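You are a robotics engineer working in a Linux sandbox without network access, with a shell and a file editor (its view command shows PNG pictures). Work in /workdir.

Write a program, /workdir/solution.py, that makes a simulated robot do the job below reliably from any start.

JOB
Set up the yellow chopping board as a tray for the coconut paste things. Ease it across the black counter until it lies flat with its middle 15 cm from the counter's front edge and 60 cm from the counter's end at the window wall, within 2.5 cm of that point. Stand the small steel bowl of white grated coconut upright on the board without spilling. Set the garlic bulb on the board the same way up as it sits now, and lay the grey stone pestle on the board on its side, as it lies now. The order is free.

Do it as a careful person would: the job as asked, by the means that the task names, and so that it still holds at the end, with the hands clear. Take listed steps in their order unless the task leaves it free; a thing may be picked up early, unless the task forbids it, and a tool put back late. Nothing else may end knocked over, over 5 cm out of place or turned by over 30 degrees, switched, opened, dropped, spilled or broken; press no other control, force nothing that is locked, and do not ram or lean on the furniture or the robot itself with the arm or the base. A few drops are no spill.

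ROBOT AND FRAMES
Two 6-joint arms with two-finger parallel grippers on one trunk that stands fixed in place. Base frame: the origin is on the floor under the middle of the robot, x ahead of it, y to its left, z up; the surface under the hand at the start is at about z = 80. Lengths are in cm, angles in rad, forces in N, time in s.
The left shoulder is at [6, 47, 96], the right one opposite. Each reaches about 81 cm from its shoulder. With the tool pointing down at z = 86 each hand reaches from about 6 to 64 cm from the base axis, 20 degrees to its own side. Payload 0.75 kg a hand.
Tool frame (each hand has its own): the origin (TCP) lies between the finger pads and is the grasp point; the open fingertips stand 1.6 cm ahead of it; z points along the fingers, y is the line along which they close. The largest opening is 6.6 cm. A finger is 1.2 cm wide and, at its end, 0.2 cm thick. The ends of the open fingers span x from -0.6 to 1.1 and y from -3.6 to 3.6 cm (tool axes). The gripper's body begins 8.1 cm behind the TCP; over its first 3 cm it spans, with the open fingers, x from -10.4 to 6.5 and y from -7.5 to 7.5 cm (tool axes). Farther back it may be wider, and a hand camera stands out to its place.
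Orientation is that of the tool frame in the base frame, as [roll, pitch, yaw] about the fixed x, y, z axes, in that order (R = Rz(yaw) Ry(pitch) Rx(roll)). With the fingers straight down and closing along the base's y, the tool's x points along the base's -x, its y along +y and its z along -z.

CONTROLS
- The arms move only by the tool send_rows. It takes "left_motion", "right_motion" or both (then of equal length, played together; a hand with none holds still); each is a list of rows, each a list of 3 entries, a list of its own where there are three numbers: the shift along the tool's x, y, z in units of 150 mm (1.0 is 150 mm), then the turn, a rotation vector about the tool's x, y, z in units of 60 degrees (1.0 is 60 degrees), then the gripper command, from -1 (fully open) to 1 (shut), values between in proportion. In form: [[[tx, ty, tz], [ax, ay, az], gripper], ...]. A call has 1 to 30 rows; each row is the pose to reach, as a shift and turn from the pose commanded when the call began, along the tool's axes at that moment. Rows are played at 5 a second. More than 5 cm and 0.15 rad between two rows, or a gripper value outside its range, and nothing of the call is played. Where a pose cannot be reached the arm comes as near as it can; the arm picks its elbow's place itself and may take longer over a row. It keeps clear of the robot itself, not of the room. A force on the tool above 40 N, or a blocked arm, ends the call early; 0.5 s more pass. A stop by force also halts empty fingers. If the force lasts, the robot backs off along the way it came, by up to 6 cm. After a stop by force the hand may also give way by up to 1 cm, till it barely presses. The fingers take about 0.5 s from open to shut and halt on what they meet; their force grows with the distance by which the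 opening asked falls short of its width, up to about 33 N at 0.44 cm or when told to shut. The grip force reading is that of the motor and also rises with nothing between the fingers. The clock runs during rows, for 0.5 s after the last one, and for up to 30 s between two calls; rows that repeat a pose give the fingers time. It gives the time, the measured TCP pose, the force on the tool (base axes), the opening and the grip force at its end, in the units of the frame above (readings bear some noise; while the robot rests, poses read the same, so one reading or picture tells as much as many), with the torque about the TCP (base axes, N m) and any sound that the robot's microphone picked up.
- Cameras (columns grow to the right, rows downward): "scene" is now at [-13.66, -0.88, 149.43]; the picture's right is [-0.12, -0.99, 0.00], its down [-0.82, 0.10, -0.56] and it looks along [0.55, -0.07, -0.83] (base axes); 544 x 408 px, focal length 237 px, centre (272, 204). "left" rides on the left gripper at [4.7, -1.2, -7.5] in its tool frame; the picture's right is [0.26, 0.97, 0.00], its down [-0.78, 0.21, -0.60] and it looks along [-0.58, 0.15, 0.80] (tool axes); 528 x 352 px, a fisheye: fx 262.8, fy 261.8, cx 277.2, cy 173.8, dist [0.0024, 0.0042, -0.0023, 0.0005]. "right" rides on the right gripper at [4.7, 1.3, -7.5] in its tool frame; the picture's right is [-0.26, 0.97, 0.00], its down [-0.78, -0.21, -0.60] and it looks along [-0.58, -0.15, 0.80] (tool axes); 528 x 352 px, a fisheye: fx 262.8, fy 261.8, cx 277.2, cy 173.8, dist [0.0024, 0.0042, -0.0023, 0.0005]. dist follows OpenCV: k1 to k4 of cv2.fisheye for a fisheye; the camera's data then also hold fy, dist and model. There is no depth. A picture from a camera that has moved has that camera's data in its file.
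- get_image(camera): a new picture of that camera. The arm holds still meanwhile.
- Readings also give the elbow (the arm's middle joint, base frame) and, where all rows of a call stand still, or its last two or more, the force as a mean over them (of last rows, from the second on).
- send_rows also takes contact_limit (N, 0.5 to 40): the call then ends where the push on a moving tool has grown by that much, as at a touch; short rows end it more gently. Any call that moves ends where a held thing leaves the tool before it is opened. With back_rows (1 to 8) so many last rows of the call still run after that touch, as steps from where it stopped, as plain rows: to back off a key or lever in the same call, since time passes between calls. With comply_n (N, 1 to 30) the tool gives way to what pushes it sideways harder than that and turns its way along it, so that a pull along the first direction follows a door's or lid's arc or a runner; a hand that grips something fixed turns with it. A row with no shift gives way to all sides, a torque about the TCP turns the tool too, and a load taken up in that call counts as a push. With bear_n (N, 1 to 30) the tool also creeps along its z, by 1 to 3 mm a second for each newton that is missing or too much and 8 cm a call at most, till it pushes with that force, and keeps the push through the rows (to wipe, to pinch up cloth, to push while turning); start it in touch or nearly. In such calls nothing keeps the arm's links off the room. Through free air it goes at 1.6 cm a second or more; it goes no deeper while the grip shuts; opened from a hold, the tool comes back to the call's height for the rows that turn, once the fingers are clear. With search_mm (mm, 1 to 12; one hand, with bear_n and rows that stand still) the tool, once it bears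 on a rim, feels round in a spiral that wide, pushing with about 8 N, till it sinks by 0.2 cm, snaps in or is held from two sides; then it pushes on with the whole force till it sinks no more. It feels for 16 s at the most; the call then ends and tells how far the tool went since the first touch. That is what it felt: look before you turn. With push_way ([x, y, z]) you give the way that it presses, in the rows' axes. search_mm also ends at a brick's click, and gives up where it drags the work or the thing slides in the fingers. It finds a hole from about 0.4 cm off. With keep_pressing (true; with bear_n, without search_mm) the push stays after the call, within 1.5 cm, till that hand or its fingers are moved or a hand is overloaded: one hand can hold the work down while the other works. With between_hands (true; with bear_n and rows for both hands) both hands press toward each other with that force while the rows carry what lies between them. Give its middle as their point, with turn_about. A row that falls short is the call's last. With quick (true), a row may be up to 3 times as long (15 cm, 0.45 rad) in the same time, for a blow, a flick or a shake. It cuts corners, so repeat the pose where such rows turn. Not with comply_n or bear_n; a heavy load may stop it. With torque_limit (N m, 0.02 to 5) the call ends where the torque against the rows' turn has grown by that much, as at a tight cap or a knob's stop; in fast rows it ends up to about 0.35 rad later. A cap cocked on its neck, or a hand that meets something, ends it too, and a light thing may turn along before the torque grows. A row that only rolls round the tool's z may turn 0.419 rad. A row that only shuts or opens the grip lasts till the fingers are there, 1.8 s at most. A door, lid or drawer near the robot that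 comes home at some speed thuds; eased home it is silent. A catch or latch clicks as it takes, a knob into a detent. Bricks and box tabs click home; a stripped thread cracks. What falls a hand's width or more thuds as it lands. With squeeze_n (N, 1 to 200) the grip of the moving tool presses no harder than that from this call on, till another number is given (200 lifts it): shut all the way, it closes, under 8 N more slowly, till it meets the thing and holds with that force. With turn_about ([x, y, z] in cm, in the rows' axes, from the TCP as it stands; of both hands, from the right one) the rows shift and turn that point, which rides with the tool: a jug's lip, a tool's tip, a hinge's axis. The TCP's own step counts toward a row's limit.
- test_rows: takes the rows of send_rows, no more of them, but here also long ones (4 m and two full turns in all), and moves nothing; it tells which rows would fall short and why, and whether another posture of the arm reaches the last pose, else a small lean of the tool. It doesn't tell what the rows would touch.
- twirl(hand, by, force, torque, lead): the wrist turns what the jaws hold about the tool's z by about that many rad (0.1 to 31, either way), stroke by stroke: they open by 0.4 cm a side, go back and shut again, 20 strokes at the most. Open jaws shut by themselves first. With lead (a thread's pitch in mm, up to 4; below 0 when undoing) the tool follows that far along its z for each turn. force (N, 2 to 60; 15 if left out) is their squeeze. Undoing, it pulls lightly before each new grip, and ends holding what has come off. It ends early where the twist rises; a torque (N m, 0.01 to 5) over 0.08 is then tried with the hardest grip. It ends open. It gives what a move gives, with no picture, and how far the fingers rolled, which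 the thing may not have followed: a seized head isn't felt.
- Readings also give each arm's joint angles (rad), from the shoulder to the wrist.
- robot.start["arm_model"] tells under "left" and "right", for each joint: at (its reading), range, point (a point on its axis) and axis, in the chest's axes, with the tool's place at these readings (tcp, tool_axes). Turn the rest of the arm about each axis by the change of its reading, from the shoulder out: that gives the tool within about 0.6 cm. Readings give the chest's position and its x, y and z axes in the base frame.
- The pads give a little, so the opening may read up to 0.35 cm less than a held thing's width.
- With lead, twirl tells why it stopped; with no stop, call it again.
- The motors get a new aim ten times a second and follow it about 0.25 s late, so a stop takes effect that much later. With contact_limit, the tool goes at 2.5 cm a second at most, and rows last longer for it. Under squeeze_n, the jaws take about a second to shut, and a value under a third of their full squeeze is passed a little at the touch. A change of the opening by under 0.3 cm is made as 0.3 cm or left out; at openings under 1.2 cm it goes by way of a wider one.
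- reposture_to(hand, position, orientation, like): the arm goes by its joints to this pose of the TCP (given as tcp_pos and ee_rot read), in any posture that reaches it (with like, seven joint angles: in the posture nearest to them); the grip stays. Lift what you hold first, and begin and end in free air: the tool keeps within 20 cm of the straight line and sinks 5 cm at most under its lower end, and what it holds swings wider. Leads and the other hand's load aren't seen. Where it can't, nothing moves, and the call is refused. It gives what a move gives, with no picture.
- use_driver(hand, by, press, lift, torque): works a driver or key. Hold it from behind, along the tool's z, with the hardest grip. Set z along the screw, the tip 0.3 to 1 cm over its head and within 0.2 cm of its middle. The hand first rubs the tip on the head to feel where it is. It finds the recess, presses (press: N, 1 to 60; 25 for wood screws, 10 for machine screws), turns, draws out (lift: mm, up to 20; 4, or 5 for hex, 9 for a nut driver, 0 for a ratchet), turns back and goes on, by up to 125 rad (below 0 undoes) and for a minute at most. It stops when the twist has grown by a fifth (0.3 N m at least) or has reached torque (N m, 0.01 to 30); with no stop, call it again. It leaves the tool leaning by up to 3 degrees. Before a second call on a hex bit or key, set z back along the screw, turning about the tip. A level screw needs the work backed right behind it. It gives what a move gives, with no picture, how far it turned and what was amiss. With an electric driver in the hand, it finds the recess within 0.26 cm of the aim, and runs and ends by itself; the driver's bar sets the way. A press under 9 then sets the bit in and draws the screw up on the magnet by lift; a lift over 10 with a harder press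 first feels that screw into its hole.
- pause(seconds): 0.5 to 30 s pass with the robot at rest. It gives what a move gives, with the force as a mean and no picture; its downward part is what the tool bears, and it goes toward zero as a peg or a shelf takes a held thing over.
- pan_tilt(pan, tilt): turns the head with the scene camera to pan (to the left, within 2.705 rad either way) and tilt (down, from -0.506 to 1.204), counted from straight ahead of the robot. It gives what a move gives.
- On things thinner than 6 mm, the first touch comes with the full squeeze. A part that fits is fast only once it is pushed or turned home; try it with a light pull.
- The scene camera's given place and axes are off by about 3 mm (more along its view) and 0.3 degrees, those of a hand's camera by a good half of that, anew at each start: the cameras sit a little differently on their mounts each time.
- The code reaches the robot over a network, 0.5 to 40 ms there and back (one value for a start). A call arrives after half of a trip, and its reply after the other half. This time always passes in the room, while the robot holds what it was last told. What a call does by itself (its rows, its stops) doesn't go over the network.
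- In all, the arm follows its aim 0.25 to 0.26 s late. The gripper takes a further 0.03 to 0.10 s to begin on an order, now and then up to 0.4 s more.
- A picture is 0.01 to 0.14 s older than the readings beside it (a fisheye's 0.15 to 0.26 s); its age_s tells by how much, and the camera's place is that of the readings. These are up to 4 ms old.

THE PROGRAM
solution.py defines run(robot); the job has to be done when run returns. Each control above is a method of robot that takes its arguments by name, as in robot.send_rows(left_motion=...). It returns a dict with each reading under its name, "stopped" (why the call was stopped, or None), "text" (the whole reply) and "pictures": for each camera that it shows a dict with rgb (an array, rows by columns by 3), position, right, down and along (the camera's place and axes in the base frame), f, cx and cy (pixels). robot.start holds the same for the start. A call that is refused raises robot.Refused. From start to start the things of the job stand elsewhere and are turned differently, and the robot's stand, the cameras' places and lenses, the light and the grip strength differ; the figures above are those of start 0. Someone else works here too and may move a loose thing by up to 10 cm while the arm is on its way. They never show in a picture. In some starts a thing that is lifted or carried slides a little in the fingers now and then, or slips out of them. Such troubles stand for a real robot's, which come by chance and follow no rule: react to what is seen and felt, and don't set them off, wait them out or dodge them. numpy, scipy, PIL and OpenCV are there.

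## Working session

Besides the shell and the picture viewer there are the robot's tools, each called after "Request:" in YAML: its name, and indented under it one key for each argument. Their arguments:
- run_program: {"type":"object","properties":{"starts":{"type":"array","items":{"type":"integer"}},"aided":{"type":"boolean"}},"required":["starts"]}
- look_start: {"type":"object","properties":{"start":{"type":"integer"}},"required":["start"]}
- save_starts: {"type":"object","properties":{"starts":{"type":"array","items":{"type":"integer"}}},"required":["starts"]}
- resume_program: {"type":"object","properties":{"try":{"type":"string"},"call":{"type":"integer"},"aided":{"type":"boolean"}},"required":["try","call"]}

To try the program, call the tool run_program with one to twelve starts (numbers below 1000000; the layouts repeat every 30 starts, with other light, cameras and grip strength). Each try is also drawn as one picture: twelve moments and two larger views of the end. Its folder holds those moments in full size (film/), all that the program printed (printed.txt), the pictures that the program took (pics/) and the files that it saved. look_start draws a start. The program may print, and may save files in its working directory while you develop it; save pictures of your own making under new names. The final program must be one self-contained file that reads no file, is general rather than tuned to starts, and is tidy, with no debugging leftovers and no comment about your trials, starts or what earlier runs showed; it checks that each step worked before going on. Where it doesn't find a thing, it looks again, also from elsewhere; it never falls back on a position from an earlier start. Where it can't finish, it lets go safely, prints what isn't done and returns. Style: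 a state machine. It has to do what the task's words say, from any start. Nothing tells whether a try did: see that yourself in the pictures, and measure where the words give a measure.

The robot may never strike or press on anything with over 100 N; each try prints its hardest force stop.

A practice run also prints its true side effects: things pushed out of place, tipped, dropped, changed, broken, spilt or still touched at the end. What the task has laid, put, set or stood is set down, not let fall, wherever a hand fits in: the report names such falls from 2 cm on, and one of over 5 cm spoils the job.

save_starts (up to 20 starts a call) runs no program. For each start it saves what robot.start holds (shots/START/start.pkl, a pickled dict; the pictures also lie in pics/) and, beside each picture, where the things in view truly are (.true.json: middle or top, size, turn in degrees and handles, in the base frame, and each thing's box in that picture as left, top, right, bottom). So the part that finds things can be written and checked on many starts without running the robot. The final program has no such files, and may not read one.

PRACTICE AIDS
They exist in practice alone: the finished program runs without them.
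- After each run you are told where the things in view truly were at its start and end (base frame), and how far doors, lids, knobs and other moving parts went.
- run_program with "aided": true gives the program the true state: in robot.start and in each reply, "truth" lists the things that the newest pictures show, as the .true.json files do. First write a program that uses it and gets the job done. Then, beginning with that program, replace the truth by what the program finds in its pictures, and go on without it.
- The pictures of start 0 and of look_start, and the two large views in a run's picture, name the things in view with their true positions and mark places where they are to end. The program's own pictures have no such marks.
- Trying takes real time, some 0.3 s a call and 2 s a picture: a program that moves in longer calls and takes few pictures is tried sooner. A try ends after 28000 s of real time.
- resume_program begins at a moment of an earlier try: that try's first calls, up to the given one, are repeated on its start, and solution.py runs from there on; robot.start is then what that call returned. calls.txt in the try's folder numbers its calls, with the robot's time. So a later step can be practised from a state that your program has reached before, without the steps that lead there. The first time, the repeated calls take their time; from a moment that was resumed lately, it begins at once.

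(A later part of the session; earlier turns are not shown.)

View /workdir/runs/023_start103/film.png

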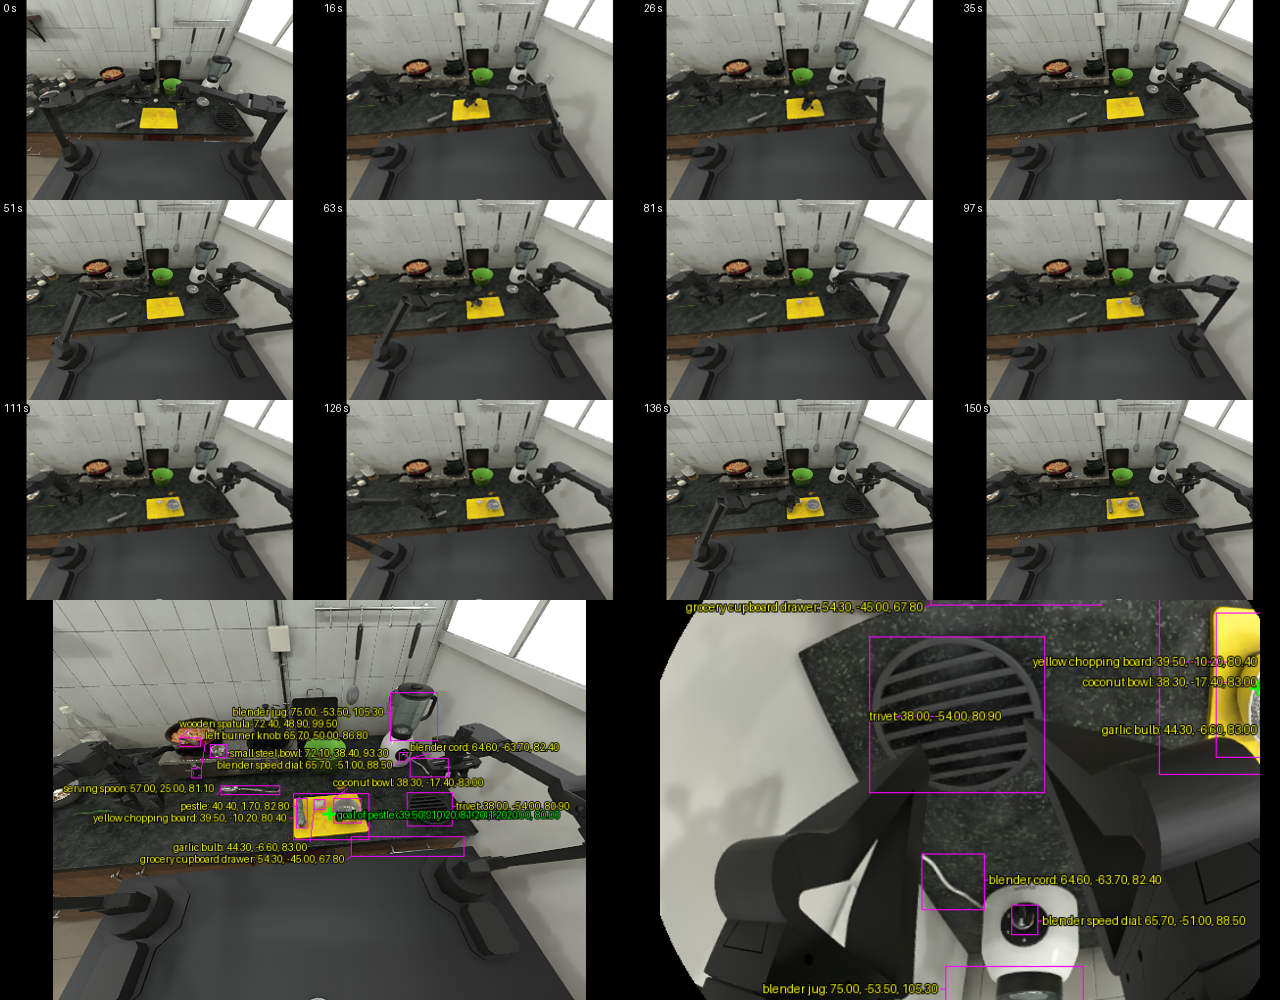

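Request:
run_program:
  starts: [120,121,122,123,124,125,126,127,128,129,130,131]

```text
start 120: the program ran to its end; ended at 145 s after 90 calls; force stops 0; side effects: none; picture: runs/024_start120/film.png
truly, at the start (base frame, cm): yellow chopping board middle [35.7, 1.6, 80.4], turned 0.0 degrees; counter front strip top [38.0, 40.0, 80.0], turned -90.0 degrees; coconut bowl middle [46.5, -27.9, 82.1], turned 18.0 degrees; garlic bulb middle [52.7, 5.8, 82.1], turned -44.0 degrees; pestle middle [28.6, 29.4, 81.9], turned -87.0 degrees; green plastic basin middle [69.1, -7.5, 85.6], turned -90.0 degrees; trivet middle [33.6, -49.0, 80.9], turned -90.0 degrees; serving spoon middle [52.6, 30.0, 81.1], turned 86.0 degrees; right burner knob middle [65.7, 20.6, 86.8], turned to 0.0 degrees (shut 0.0, open 180.0)
truly, at the end (base frame, cm): yellow chopping board middle [40.0, -4.7, 80.4], turned -2.0 degrees; counter front strip top [38.0, 40.0, 80.0], turned -90.0 degrees; coconut bowl middle [37.8, -12.0, 83.0], turned 39.0 degrees; garlic bulb middle [46.1, -5.8, 83.0], turned -38.0 degrees; pestle middle [39.2, 3.7, 82.8], turned -2.0 degrees; trivet middle [33.6, -49.0, 80.9], turned -90.0 degrees; blender plug middle [55.0, -63.8, 96.0], turned 180.0 degrees; serving spoon middle [52.6, 30.0, 81.1], turned 86.0 degrees; blender speed dial middle [65.7, -46.0, 88.5], turned to 0.0 degrees (shut 0.0, open 120.0); left burner knob middle [65.7, 55.0, 86.8], turned to 0.0 degrees (shut 0.0, open 180.0); blender cord middle [64.6, -58.7, 82.4]; grocery cupboard drawer middle [54.3, -40.0, 67.8], slid to 0.0 (shut 0.0, open 59.5); small steel bowl middle [72.1, 43.4, 93.3], turned -90.0 degrees; wooden spatula middle [72.4, 53.9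, 99.5], turned 39.0 degrees; blender jug middle [75.0, -48.5, 105.3], turned -90.0 degrees
truly, parts that move: right burner knob turns from 0 (shut) to 180 (open) degrees: 0 at the start, 0 to 0 on the way, 0 at the end; left burner knob turns from 0 (shut) to 180 (open) degrees: 0 at the start, 0 to 0 on the way, 0 at the end; blender speed dial turns from 0 (shut) to 120 (open) degrees: 0 at the start, 0 to 0 on the way, 0 at the end; grocery cupboard drawer slides from 0 (shut) to 595 (open) mm: 0 at the start, 0 to 0 on the way, 0 at the end
The tray is set.

start 121: the program ran to its end; ended at 150 s after 96 calls; force stops 0; side effects: none; picture: runs/024_start121/film.png
truly, at the start (base frame, cm): yellow chopping board middle [40.2, 10.3, 80.4], turned 0.0 degrees; counter front strip top [43.0, 40.0, 80.0], turned -90.0 degrees; coconut bowl middle [61.9, -29.3, 82.1], turned -61.0 degrees; garlic bulb middle [61.0, 2.5, 82.1], turned 146.0 degrees; pestle middle [41.1, 32.4, 81.9], turned -31.0 degrees; trivet middle [41.1, -49.0, 80.9], turned -90.0 degrees
truly, at the end (base frame, cm): yellow chopping board middle [44.7, -5.0, 80.4], turned 0.0 degrees; counter front strip top [43.0, 40.0, 80.0], turned -90.0 degrees; coconut bowl middle [43.0, -12.1, 83.0], turned -28.0 degrees; garlic bulb middle [50.2, -4.7, 83.0], turned 154.0 degrees; pestle middle [44.2, 3.6, 82.8], turned -11.0 degrees; trivet middle [41.1, -49.0, 80.9], turned -90.0 degrees; blender plug middle [60.0, -63.8, 96.0], turned 180.0 degrees; serving spoon middle [60.1, 30.0, 81.1], turned 86.0 degrees; blender speed dial middle [70.7, -46.0, 88.5], turned to 0.0 degrees (shut 0.0, open 120.0); left burner knob middle [70.7, 55.0, 86.8], turned to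 0.0 degrees (shut 0.0, open 180.0); blender cord middle [69.6, -58.7, 82.4]; grocery cupboard drawer middle [59.3, -40.0, 67.8], slid to 0.0 (shut 0.0, open 59.5)
truly, parts that move: grocery cupboard drawer slides from 0 (shut) to 595 (open) mm: 0 at the start, 0 to 0 on the way, 0 at the end; blender speed dial turns from 0 (shut) to 120 (open) degrees: 0 at the start, 0 to 0 on the way, 0 at the end; left burner knob turns from 0 (shut) to 180 (open) degrees: 0 at the start, 0 to 0 on the way, 0 at the end; right burner knob turns from 0 (shut) to 180 (open) degrees: 0 at the start, 0 to 0 on the way, 0 at the end; right vessel cupboard door turns from 0 (shut) to 108 (open) degrees: 0 at the start, 0 to 0 on the way, 0 at the end
The tray is set.

start 122: the program ran to its end; ended at 138 s after 92 calls; force stops 0; side effects: none; picture: runs/024_start122/film.png
truly, at the start (base frame, cm): yellow chopping board middle [37.8, -6.2, 80.4], turned 0.0 degrees; counter front strip top [43.0, 35.0, 80.0], turned -90.0 degrees; coconut bowl middle [49.4, -34.1, 82.1], turned -7.0 degrees; garlic bulb middle [54.4, -10.4, 82.1], turned 159.0 degrees; pestle middle [45.2, 22.1, 81.9], turned -177.0 degrees; serving spoon middle [58.6, 25.0, 81.1], turned 86.0 degrees; right burner knob middle [70.7, 15.6, 86.8], turned to 0.0 degrees (shut 0.0, open 180.0); trivet middle [39.6, -54.0, 80.9], turned -90.0 degrees
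truly, at the end (base frame, cm): yellow chopping board middle [45.0, -10.5, 80.4], turned 10.0 degrees; counter front strip top [43.0, 35.0, 80.0], turned -90.0 degrees; coconut bowl middle [45.6, -19.0, 83.0], turned 22.0 degrees; garlic bulb middle [51.9, -8.1, 83.0], turned 162.0 degrees; pestle middle [44.0, -1.7, 82.8], turned 179.0 degrees; trivet middle [39.6, -54.0, 80.9], turned -90.0 degrees; serving spoon middle [58.6, 25.0, 81.1], turned 86.0 degrees; blender speed dial middle [70.7, -51.0, 88.5], turned to 0.0 degrees (shut 0.0, open 120.0); left burner knob middle [70.7, 50.0, 86.8], turned to 0.0 degrees (shut 0.0, open 180.0); grocery cupboard drawer middle [59.3, -45.0, 67.8], slid to 0.0 (shut 0.0, open 59.5)
truly, parts that move: right burner knob turns from 0 (shut) to 180 (open) degrees: 0 at the start, 0 to 0 on the way, 0 at the end; blender speed dial turns from 0 (shut) to 120 (open) degrees: 0 at the start, 0 to 0 on the way, 0 at the end; grocery cupboard drawer slides from 0 (shut) to 595 (open) mm: 0 at the start, 0 to 0 on the way, 0 at the end; left burner knob turns from 0 (shut) to 180 (open) degrees: 0 at the start, 0 to 0 on the way, 0 at the end
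The tray is set.

start 123: the program ran to its end; ended at 147 s after 91 calls; force stops 0; side effects: none; picture: runs/024_start123/film.png
truly, at the start (base frame, cm): yellow chopping board middle [37.9, 5.8, 80.4], turned 0.0 degrees; counter front strip top [43.0, 40.0, 80.0], turned -90.0 degrees; coconut bowl middle [38.8, -28.8, 82.1], turned -145.0 degrees; garlic bulb middle [58.9, -10.0, 82.1], turned 97.0 degrees; pestle middle [45.8, 34.0, 81.9], turned -130.0 degrees; trivet middle [39.5, -49.0, 80.9], turned -90.0 degrees
truly, at the end (base frame, cm): yellow chopping board middle [44.9, -5.6, 80.4], turned 0.0 degrees; counter front strip top [43.0, 40.0, 80.0], turned -90.0 degrees; coconut bowl middle [43.2, -12.8, 83.0], turned -124.0 degrees; garlic bulb middle [50.0, -4.3, 83.0], turned 103.0 degrees; pestle middle [45.3, 4.3, 82.8], turned -176.0 degrees; trivet middle [39.5, -49.0, 80.9], turned -90.0 degrees; blender plug middle [60.0, -63.8, 96.0], turned 180.0 degrees; serving spoon middle [58.5, 30.0, 81.1], turned 86.0 degrees; blender speed dial middle [70.7, -46.0, 88.5], turned to 0.0 degrees (shut 0.0, open 120.0); left burner knob middle [70.7, 55.0, 86.8], turned to 0.0 degrees (shut 0.0, open 180.0); blender cord middle [69.6, -58.7, 82.4]; grocery cupboard drawer middle [59.3, -40.0, 67.8], slid to 0.0 (shut 0.0, open 59.5)
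truly, parts that move: blender speed dial turns from 0 (shut) to 120 (open) degrees: 0 at the start, 0 to 0 on the way, 0 at the end; grocery cupboard drawer slides from 0 (shut) to 595 (open) mm: 0 at the start, 0 to 0 on the way, 0 at the end; left burner knob turns from 0 (shut) to 180 (open) degrees: 0 at the start, 0 to 0 on the way, 0 at the end; right burner knob turns from 0 (shut) to 180 (open) degrees: 0 at the start, 0 to 0 on the way, 0 at the end; right vessel cupboard door turns from 0 (shut) to 108 (open) degrees: 0 at the start, 0 to 0 on the way, 0 at the end
The tray is set.

start 124: the program ran to its end; ended at 150 s after 93 calls; force stops 0; side effects: none; picture: runs/024_start124/film.png
truly, at the start (base frame, cm): yellow chopping board middle [38.6, 10.2, 80.4], turned 0.0 degrees; counter front strip top [43.0, 40.0, 80.0], turned -90.0 degrees; coconut bowl middle [58.5, -29.8, 82.1], turned 115.0 degrees; garlic bulb middle [57.6, 6.7, 82.1], turned -152.0 degrees; pestle middle [44.8, 34.2, 81.9], turned -124.0 degrees; serving spoon middle [58.9, 30.0, 81.1], turned 86.0 degrees; right burner knob middle [70.7, 20.6, 86.8], turned to 0.0 degrees (shut 0.0, open 180.0); small steel bowl middle [77.1, 43.4, 93.3], turned -90.0 degrees
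truly, at the end (base frame, cm): yellow chopping board middle [45.2, -5.7, 80.4], turned -2.0 degrees; counter front strip top [43.0, 40.0, 80.0], turned -90.0 degrees; coconut bowl middle [43.1, -13.3, 83.0], turned 145.0 degrees; garlic bulb middle [50.6, -7.6, 83.0], turned -123.0 degrees; pestle middle [45.9, 2.2, 82.8], turned 178.0 degrees; trivet middle [39.9, -49.0, 80.9], turned -90.0 degrees; blender plug middle [60.0, -63.8, 96.0], turned 180.0 degrees; serving spoon middle [58.9, 30.0, 81.1], turned 86.0 degrees; blender speed dial middle [70.7, -46.0, 88.5], turned to 0.0 degrees (shut 0.0, open 120.0); left burner knob middle [70.7, 55.0, 86.8], turned to 0.0 degrees (shut 0.0, open 180.0); blender cord middle [69.6, -58.7, 82.4]; grocery cupboard drawer middle [59.3, -40.0, 67.8], slid to 0.0 (shut 0.0, open 59.5)
truly, parts that move: right burner knob turns from 0 (shut) to 180 (open) degrees: 0 at the start, 0 to 0 on the way, 0 at the end; left burner knob turns from 0 (shut) to 180 (open) degrees: 0 at the start, 0 to 0 on the way, 0 at the end; grocery cupboard drawer slides from 0 (shut) to 595 (open) mm: 0 at the start, 0 to 0 on the way, 0 at the end; blender speed dial turns from 0 (shut) to 120 (open) degrees: 0 at the start, 0 to 0 on the way, 0 at the end; right vessel cupboard door turns from 0 (shut) to 108 (open) degrees: 0 at the start, 0 to 0 on the way, 0 at the end
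The tray is set.

start 125: the program ran to its end; ended at 140 s after 93 calls; force stops 0; side effects: none; picture: runs/024_start125/film.png
truly, at the start (base frame, cm): yellow chopping board middle [33.7, -12.5, 80.4], turned 0.0 degrees; counter front strip top [38.0, 40.0, 80.0], turned -90.0 degrees; coconut bowl middle [55.8, -27.6, 82.1], turned 78.0 degrees; garlic bulb middle [53.1, -11.9, 82.1], turned -180.0 degrees; pestle middle [30.3, 24.3, 81.9], turned 134.0 degrees; right burner knob middle [65.7, 20.6, 86.8], turned to 0.0 degrees (shut 0.0, open 180.0); serving spoon middle [54.7, 30.0, 81.1], turned 86.0 degrees; trivet middle [35.7, -49.0, 80.9], turned -90.0 degrees
truly, at the end (base frame, cm): yellow chopping board middle [40.1, -4.9, 80.4], turned 1.0 degrees; counter front strip top [38.0, 40.0, 80.0], turned -90.0 degrees; coconut bowl middle [38.8, -13.0, 83.0], turned 109.0 degrees; garlic bulb middle [46.4, -3.8, 83.0], turned 174.0 degrees; pestle middle [40.5, 3.9, 82.8], turned -179.0 degrees; trivet middle [35.7, -49.0, 80.9], turned -90.0 degrees; blender plug middle [55.0, -63.8, 96.0], turned -180.0 degrees; serving spoon middle [54.7, 30.0, 81.1], turned 86.0 degrees; blender speed dial middle [65.7, -46.0, 88.5], turned to 0.0 degrees (shut 0.0, open 120.0); left burner knob middle [65.7, 55.0, 86.8], turned to 0.0 degrees (shut 0.0, open 180.0); blender cord middle [64.6, -58.7, 82.4]; grocery cupboard drawer middle [54.3, -40.0, 67.8], slid to 0.0 (shut 0.0, open 59.5); small steel bowl middle [72.1, 43.4, 93.3], turned -90.0 degrees; wooden spatula middle [72.4, 53.9, 99.5], turned 39.0 degrees; blender jug middle [75.0, -48.5, 105.3], turned -90.0 degrees
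truly, parts that move: right burner knob turns from 0 (shut) to 180 (open) degrees: 0 at the start, 0 to 0 on the way, 0 at the end; left burner knob turns from 0 (shut) to 180 (open) degrees: 0 at the start, 0 to 0 on the way, 0 at the end; blender speed dial turns from 0 (shut) to 120 (open) degrees: 0 at the start, 0 to 0 on the way, 0 at the end; grocery cupboard drawer slides from 0 (shut) to 595 (open) mm: 0 at the start, 0 to 0 on the way, 0 at the end
The tray is set.

start 126: the program ran to its end; ended at 143 s after 94 calls; force stops 0; side effects: none; picture: runs/024_start126/film.png
truly, at the start (base frame, cm): yellow chopping board middle [34.8, -1.0, 80.4], turned 0.0 degrees; counter front strip top [38.0, 40.0, 80.0], turned -90.0 degrees; coconut bowl middle [40.8, -30.4, 82.1], turned -149.0 degrees; garlic bulb middle [53.9, -7.3, 82.1], turned 144.0 degrees; pestle middle [33.7, 27.3, 81.9], turned -90.0 degrees; right burner knob middle [65.7, 20.6, 86.8], turned to 0.0 degrees (shut 0.0, open 180.0); serving spoon middle [54.6, 30.0, 81.1], turned 86.0 degrees; trivet middle [35.6, -49.0, 80.9], turned -90.0 degrees; green plastic basin middle [71.1, -7.5, 85.6], turned -90.0 degrees
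truly, at the end (base frame, cm): yellow chopping board middle [40.0, -4.9, 80.4], turned 3.0 degrees; counter front strip top [38.0, 40.0, 80.0], turned -90.0 degrees; coconut bowl middle [38.0, -11.9, 83.0], turned -112.0 degrees; garlic bulb middle [45.9, -2.0, 83.0], turned 143.0 degrees; pestle middle [39.3, 4.5, 82.8], turned 6.0 degrees; trivet middle [35.6, -49.0, 80.9], turned -90.0 degrees; blender plug middle [55.0, -63.8, 96.0], turned 180.0 degrees; serving spoon middle [54.6, 30.0, 81.1], turned 86.0 degrees; blender speed dial middle [65.7, -46.0, 88.5], turned to 0.0 degrees (shut 0.0, open 120.0); left burner knob middle [65.7, 55.0, 86.8], turned to 0.0 degrees (shut 0.0, open 180.0); blender cord middle [64.6, -58.7, 82.4]; small steel bowl middle [72.1, 43.4, 93.3], turned -90.0 degrees; grocery cupboard drawer middle [54.3, -40.0, 67.8], slid to 0.0 (shut 0.0, open 59.5); wooden spatula middle [72.4, 53.9, 99.5], turned 39.0 degrees; blender jug middle [75.0, -48.5, 105.3], turned -90.0 degrees
truly, parts that move: right burner knob turns from 0 (shut) to 180 (open) degrees: 0 at the start, 0 to 0 on the way, 0 at the end; left burner knob turns from 0 (shut) to 180 (open) degrees: 0 at the start, 0 to 0 on the way, 0 at the end; blender speed dial turns from 0 (shut) to 120 (open) degrees: 0 at the start, 0 to 0 on the way, 0 at the end; grocery cupboard drawer slides from 0 (shut) to 595 (open) mm: 0 at the start, 0 to 0 on the way, 0 at the end
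The tray is set.

start 127: the program ran to its end; ended at 146 s after 89 calls; force stops 0; side effects: none; picture: runs/024_start127/film.png
truly, at the start (base frame, cm): yellow chopping board middle [33.8, 3.3, 80.4], turned 0.0 degrees; counter front strip top [38.0, 40.0, 80.0], turned -90.0 degrees; coconut bowl middle [43.6, -31.0, 82.1], turned -103.0 degrees; garlic bulb middle [55.4, 10.4, 82.1], turned 115.0 degrees; pestle middle [35.5, 38.3, 81.9], turned -116.0 degrees; serving spoon middle [54.2, 30.0, 81.1], turned 86.0 degrees; right burner knob middle [65.7, 20.6, 86.8], turned to 0.0 degrees (shut 0.0, open 180.0); green plastic basin middle [70.7, -7.5, 85.6], turned -90.0 degrees; trivet middle [35.2, -49.0, 80.9], turned -90.0 degrees; potato middle [72.9, -4.5, 82.5], turned -70.0 degrees; small steel bowl middle [72.1, 43.4, 93.3], turned -90.0 degrees
truly, at the end (base frame, cm): yellow chopping board middle [39.8, -5.3, 80.4], turned 0.0 degrees; counter front strip top [38.0, 40.0, 80.0], turned -90.0 degrees; coconut bowl middle [38.2, -11.5, 83.0], turned -66.0 degrees; garlic bulb middle [46.4, -4.5, 83.0], turned 99.0 degrees; pestle middle [40.4, 3.3, 82.8], turned -178.0 degrees; trivet middle [35.2, -49.0, 80.9], turned -90.0 degrees; blender plug middle [55.0, -63.8, 96.0], turned 180.0 degrees; serving spoon middle [54.2, 30.0, 81.1], turned 86.0 degrees; blender speed dial middle [65.7, -46.0, 88.5], turned to 0.0 degrees (shut 0.0, open 120.0); left burner knob middle [65.7, 55.0, 86.8], turned to 0.0 degrees (shut 0.0, open 180.0); blender cord middle [64.6, -58.7, 82.4]; grocery cupboard drawer middle [54.3, -40.0, 67.8], slid to 0.0 (shut 0.0, open 59.5); small steel bowl middle [72.1, 43.4, 93.3], turned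 -90.0 degrees; wooden spatula middle [72.4, 53.9, 99.5], turned 39.0 degrees; blender jug middle [75.0, -48.5, 105.3], turned -90.0 degrees
truly, parts that move: right burner knob turns from 0 (shut) to 180 (open) degrees: 0 at the start, 0 to 0 on the way, 0 at the end; left burner knob turns from 0 (shut) to 180 (open) degrees: 0 at the start, 0 to 0 on the way, 0 at the end; blender speed dial turns from 0 (shut) to 120 (open) degrees: 0 at the start, 0 to 0 on the way, 0 at the end; grocery cupboard drawer slides from 0 (shut) to 595 (open) mm: 0 at the start, 0 to 0 on the way, 0 at the end; right vessel cupboard door turns from 0 (shut) to 108 (open) degrees: 0 at the start, 0 to 0 on the way, 0 at the end
The tray is set.

start 128: the program ran to its end; ended at 145 s after 90 calls; force stops 0; side effects: none; picture: runs/024_start128/film.png
truly, at the start (base frame, cm): yellow chopping board middle [32.7, 2.7, 80.4], turned 0.0 degrees; counter front strip top [38.0, 40.0, 80.0], turned -90.0 degrees; coconut bowl middle [33.3, -30.5, 82.1], turned 83.0 degrees; garlic bulb middle [54.9, 11.2, 82.1], turned 163.0 degrees; pestle middle [37.9, 34.7, 81.9], turned 44.0 degrees; serving spoon middle [55.2, 30.0, 81.1], turned 86.0 degrees; right burner knob middle [65.7, 20.6, 86.8], turned to 0.0 degrees (shut 0.0, open 180.0); trivet middle [36.2, -49.0, 80.9], turned -90.0 degrees; green plastic basin middle [71.7, -7.5, 85.6], turned -90.0 degrees
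truly, at the end (base frame, cm): yellow chopping board middle [39.9, -5.5, 80.4], turned 0.0 degrees; counter front strip top [38.0, 40.0, 80.0], turned -90.0 degrees; coconut bowl middle [38.2, -13.1, 83.0], turned 105.0 degrees; garlic bulb middle [46.5, -5.9, 83.0], turned 162.0 degrees; pestle middle [39.7, 2.6, 82.8], turned 0.0 degrees; trivet middle [36.2, -49.0, 80.9], turned -90.0 degrees; blender plug middle [55.0, -63.8, 96.0], turned 180.0 degrees; serving spoon middle [55.2, 30.0, 81.1], turned 86.0 degrees; blender speed dial middle [65.7, -46.0, 88.5], turned to 0.0 degrees (shut 0.0, open 120.0); left burner knob middle [65.7, 55.0, 86.8], turned to 0.0 degrees (shut 0.0, open 180.0); blender cord middle [64.6, -58.7, 82.4]; grocery cupboard drawer middle [54.3, -40.0, 67.8], slid to 0.0 (shut 0.0, open 59.5); small steel bowl middle [72.1, 43.4, 93.3], turned -90.0 degrees; wooden spatula middle [72.4, 53.9, 99.5], turned 39.0 degrees; blender jug middle [75.0, -48.5, 105.3], turned -90.0 degrees
truly, parts that move: right burner knob turns from 0 (shut) to 180 (open) degrees: 0 at the start, 0 to 0 on the way, 0 at the end; left burner knob turns from 0 (shut) to 180 (open) degrees: 0 at the start, 0 to 0 on the way, 0 at the end; blender speed dial turns from 0 (shut) to 120 (open) degrees: 0 at the start, 0 to 0 on the way, 0 at the end; grocery cupboard drawer slides from 0 (shut) to 595 (open) mm: 0 at the start, 0 to 0 on the way, 0 at the end; right vessel cupboard door turns from 0 (shut) to 108 (open) degrees: 0 at the start, 0 to 0 on the way, 0 at the end
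The tray is set.

start 129: the program ran to its end; ended at 146 s after 95 calls; force stops 0; side effects: none; picture: runs/024_start129/film.png
truly, at the start (base frame, cm): yellow chopping board middle [33.0, -9.4, 80.4], turned 0.0 degrees; counter front strip top [38.0, 35.0, 80.0], turned -90.0 degrees; coconut bowl middle [38.5, -36.6, 82.1], turned 113.0 degrees; garlic bulb middle [47.8, 4.1, 82.1], turned 81.0 degrees; pestle middle [42.0, 22.7, 81.9], turned 152.0 degrees; serving spoon middle [54.8, 25.0, 81.1], turned 86.0 degrees; right burner knob middle [65.7, 15.6, 86.8], turned to 0.0 degrees (shut 0.0, open 180.0); trivet middle [35.8, -54.0, 80.9], turned -90.0 degrees
truly, at the end (base frame, cm): yellow chopping board middle [40.1, -9.6, 80.4], turned 1.0 degrees; counter front strip top [38.0, 35.0, 80.0], turned -90.0 degrees; coconut bowl middle [38.9, -16.6, 83.0], turned 140.0 degrees; garlic bulb middle [46.5, -8.6, 83.0], turned 68.0 degrees; pestle middle [40.5, -0.9, 82.8], turned 172.0 degrees; trivet middle [35.8, -54.0, 80.9], turned -90.0 degrees; blender plug middle [55.0, -68.8, 96.0], turned 180.0 degrees; serving spoon middle [54.8, 25.0, 81.1], turned 86.0 degrees; blender speed dial middle [65.7, -51.0, 88.5], turned to 0.0 degrees (shut 0.0, open 120.0); left burner knob middle [65.7, 50.0, 86.8], turned to 0.0 degrees (shut 0.0, open 180.0); grocery cupboard drawer middle [54.3, -45.0, 67.8], slid to 0.0 (shut 0.0, open 59.5); wooden spatula middle [72.4, 48.9, 99.5], turned 39.0 degrees; blender cord middle [64.6, -63.7, 82.4]; small steel bowl middle [72.1, 38.4, 93.3], turned -90.0 degrees; blender jug middle [75.0, -53.5, 105.3], turned -90.0 degrees
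truly, parts that move: right burner knob turns from 0 (shut) to 180 (open) degrees: 0 at the start, 0 to 0 on the way, 0 at the end; blender speed dial turns from 0 (shut) to 120 (open) degrees: 0 at the start, 0 to 0 on the way, 0 at the end; grocery cupboard drawer slides from 0 (shut) to 595 (open) mm: 0 at the start, 0 to 0 on the way, 0 at the end; left burner knob turns from 0 (shut) to 180 (open) degrees: 0 at the start, 0 to 0 on the way, 0 at the end
The tray is set.

start 130: the program ran to its end; ended at 147 s after 93 calls; force stops 0; side effects: none; picture: runs/024_start130/film.png
truly, at the start (base frame, cm): yellow chopping board middle [39.7, -1.6, 80.4], turned 0.0 degrees; counter front strip top [43.0, 40.0, 80.0], turned -90.0 degrees; coconut bowl middle [35.6, -28.8, 82.1], turned 166.0 degrees; garlic bulb middle [67.7, 10.0, 82.1], turned 61.0 degrees; pestle middle [40.3, 30.2, 81.9], turned -33.0 degrees; trivet middle [41.5, -49.0, 80.9], turned -90.0 degrees
truly, at the end (base frame, cm): yellow chopping board middle [45.0, -5.5, 80.4], turned 4.0 degrees; counter front strip top [43.0, 40.0, 80.0], turned -90.0 degrees; coconut bowl middle [43.3, -13.0, 83.0], turned -175.0 degrees; garlic bulb middle [50.6, -4.3, 83.0], turned 61.0 degrees; pestle middle [43.7, 4.5, 82.8], turned -8.0 degrees; trivet middle [41.5, -49.0, 80.9], turned -90.0 degrees; blender plug middle [60.0, -63.8, 96.0], turned -180.0 degrees; serving spoon middle [60.5, 30.0, 81.1], turned 86.0 degrees; blender speed dial middle [70.7, -46.0, 88.5], turned to 0.0 degrees (shut 0.0, open 120.0); left burner knob middle [70.7, 55.0, 86.8], turned to 0.0 degrees (shut 0.0, open 180.0); blender cord middle [69.6, -58.7, 82.4]; grocery cupboard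 drawer middle [59.3, -40.0, 67.8], slid to 0.0 (shut 0.0, open 59.5)
truly, parts that move: grocery cupboard drawer slides from 0 (shut) to 595 (open) mm: 0 at the start, 0 to 0 on the way, 0 at the end; blender speed dial turns from 0 (shut) to 120 (open) degrees: 0 at the start, 0 to 0 on the way, 0 at the end; left burner knob turns from 0 (shut) to 180 (open) degrees: 0 at the start, 0 to 0 on the way, 0 at the end; right burner knob turns from 0 (shut) to 180 (open) degrees: 0 at the start, 0 to 0 on the way, 0 at the end
The tray is set.

start 131: the program ran to its end; ended at 141 s after 90 calls; force stops 0; side effects: none; picture: runs/024_start131/film.png
truly, at the start (base frame, cm): yellow chopping board middle [34.8, 2.8, 80.4], turned 0.0 degrees; counter front strip top [38.0, 40.0, 80.0], turned -90.0 degrees; coconut bowl middle [39.1, -30.9, 82.1], turned 7.0 degrees; garlic bulb middle [52.6, -0.4, 82.1], turned -145.0 degrees; pestle middle [42.9, 30.4, 81.9], turned -80.0 degrees; trivet middle [33.7, -49.0, 80.9], turned -90.0 degrees; green plastic basin middle [69.2, -7.5, 85.6], turned -90.0 degrees; serving spoon middle [52.7, 30.0, 81.1], turned 86.0 degrees; right burner knob middle [65.7, 20.6, 86.8], turned to 0.0 degrees (shut 0.0, open 180.0); blender speed dial middle [65.7, -46.0, 88.5], turned to 0.0 degrees (shut 0.0, open 120.0); potato middle [71.4, -4.5, 82.5], turned -70.0 degrees; grocery cupboard drawer middle [54.3, -40.0, 67.8], slid to 0.0 (shut 0.0, open 59.5)
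truly, at the end (base frame, cm): yellow chopping board middle [39.5, -4.1, 80.4], turned 0.0 degrees; counter front strip top [38.0, 40.0, 80.0], turned -90.0 degrees; coconut bowl middle [38.0, -11.3, 83.0], turned 39.0 degrees; garlic bulb middle [45.8, -2.4, 83.0], turned -151.0 degrees; pestle middle [39.7, 5.0, 82.8], turned 3.0 degrees; trivet middle [33.7, -49.0, 80.9], turned -90.0 degrees; blender plug middle [55.0, -63.8, 96.0], turned -180.0 degrees; serving spoon middle [52.7, 30.0, 81.1], turned 86.0 degrees; blender speed dial middle [65.7, -46.0, 88.5], turned to 0.0 degrees (shut 0.0, open 120.0); left burner knob middle [65.7, 55.0, 86.8], turned to 0.0 degrees (shut 0.0, open 180.0); blender cord middle [64.6, -58.7, 82.4]; grocery cupboard drawer middle [54.3, -40.0, 67.8], slid to 0.0 (shut 0.0, open 59.5); small steel bowl middle [72.1, 43.4, 93.3], turned -90.0 degrees; wooden spatula middle [72.4, 53.9, 99.5], turned 39.0 degrees; blender jug middle [75.0, -48.5, 105.3], turned -90.0 degrees
truly, parts that move: right burner knob turns from 0 (shut) to 180 (open) degrees: 0 at the start, 0 to 0 on the way, 0 at the end; blender speed dial turns from 0 (shut) to 120 (open) degrees: 0 at the start, 0 to 0 on the way, 0 at the end; grocery cupboard drawer slides from 0 (shut) to 595 (open) mm: 0 at the start, 0 to 0 on the way, 0 at the end; left burner knob turns from 0 (shut) to 180 (open) degrees: 0 at the start, 0 to 0 on the way, 0 at the end
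The tray is set.
```

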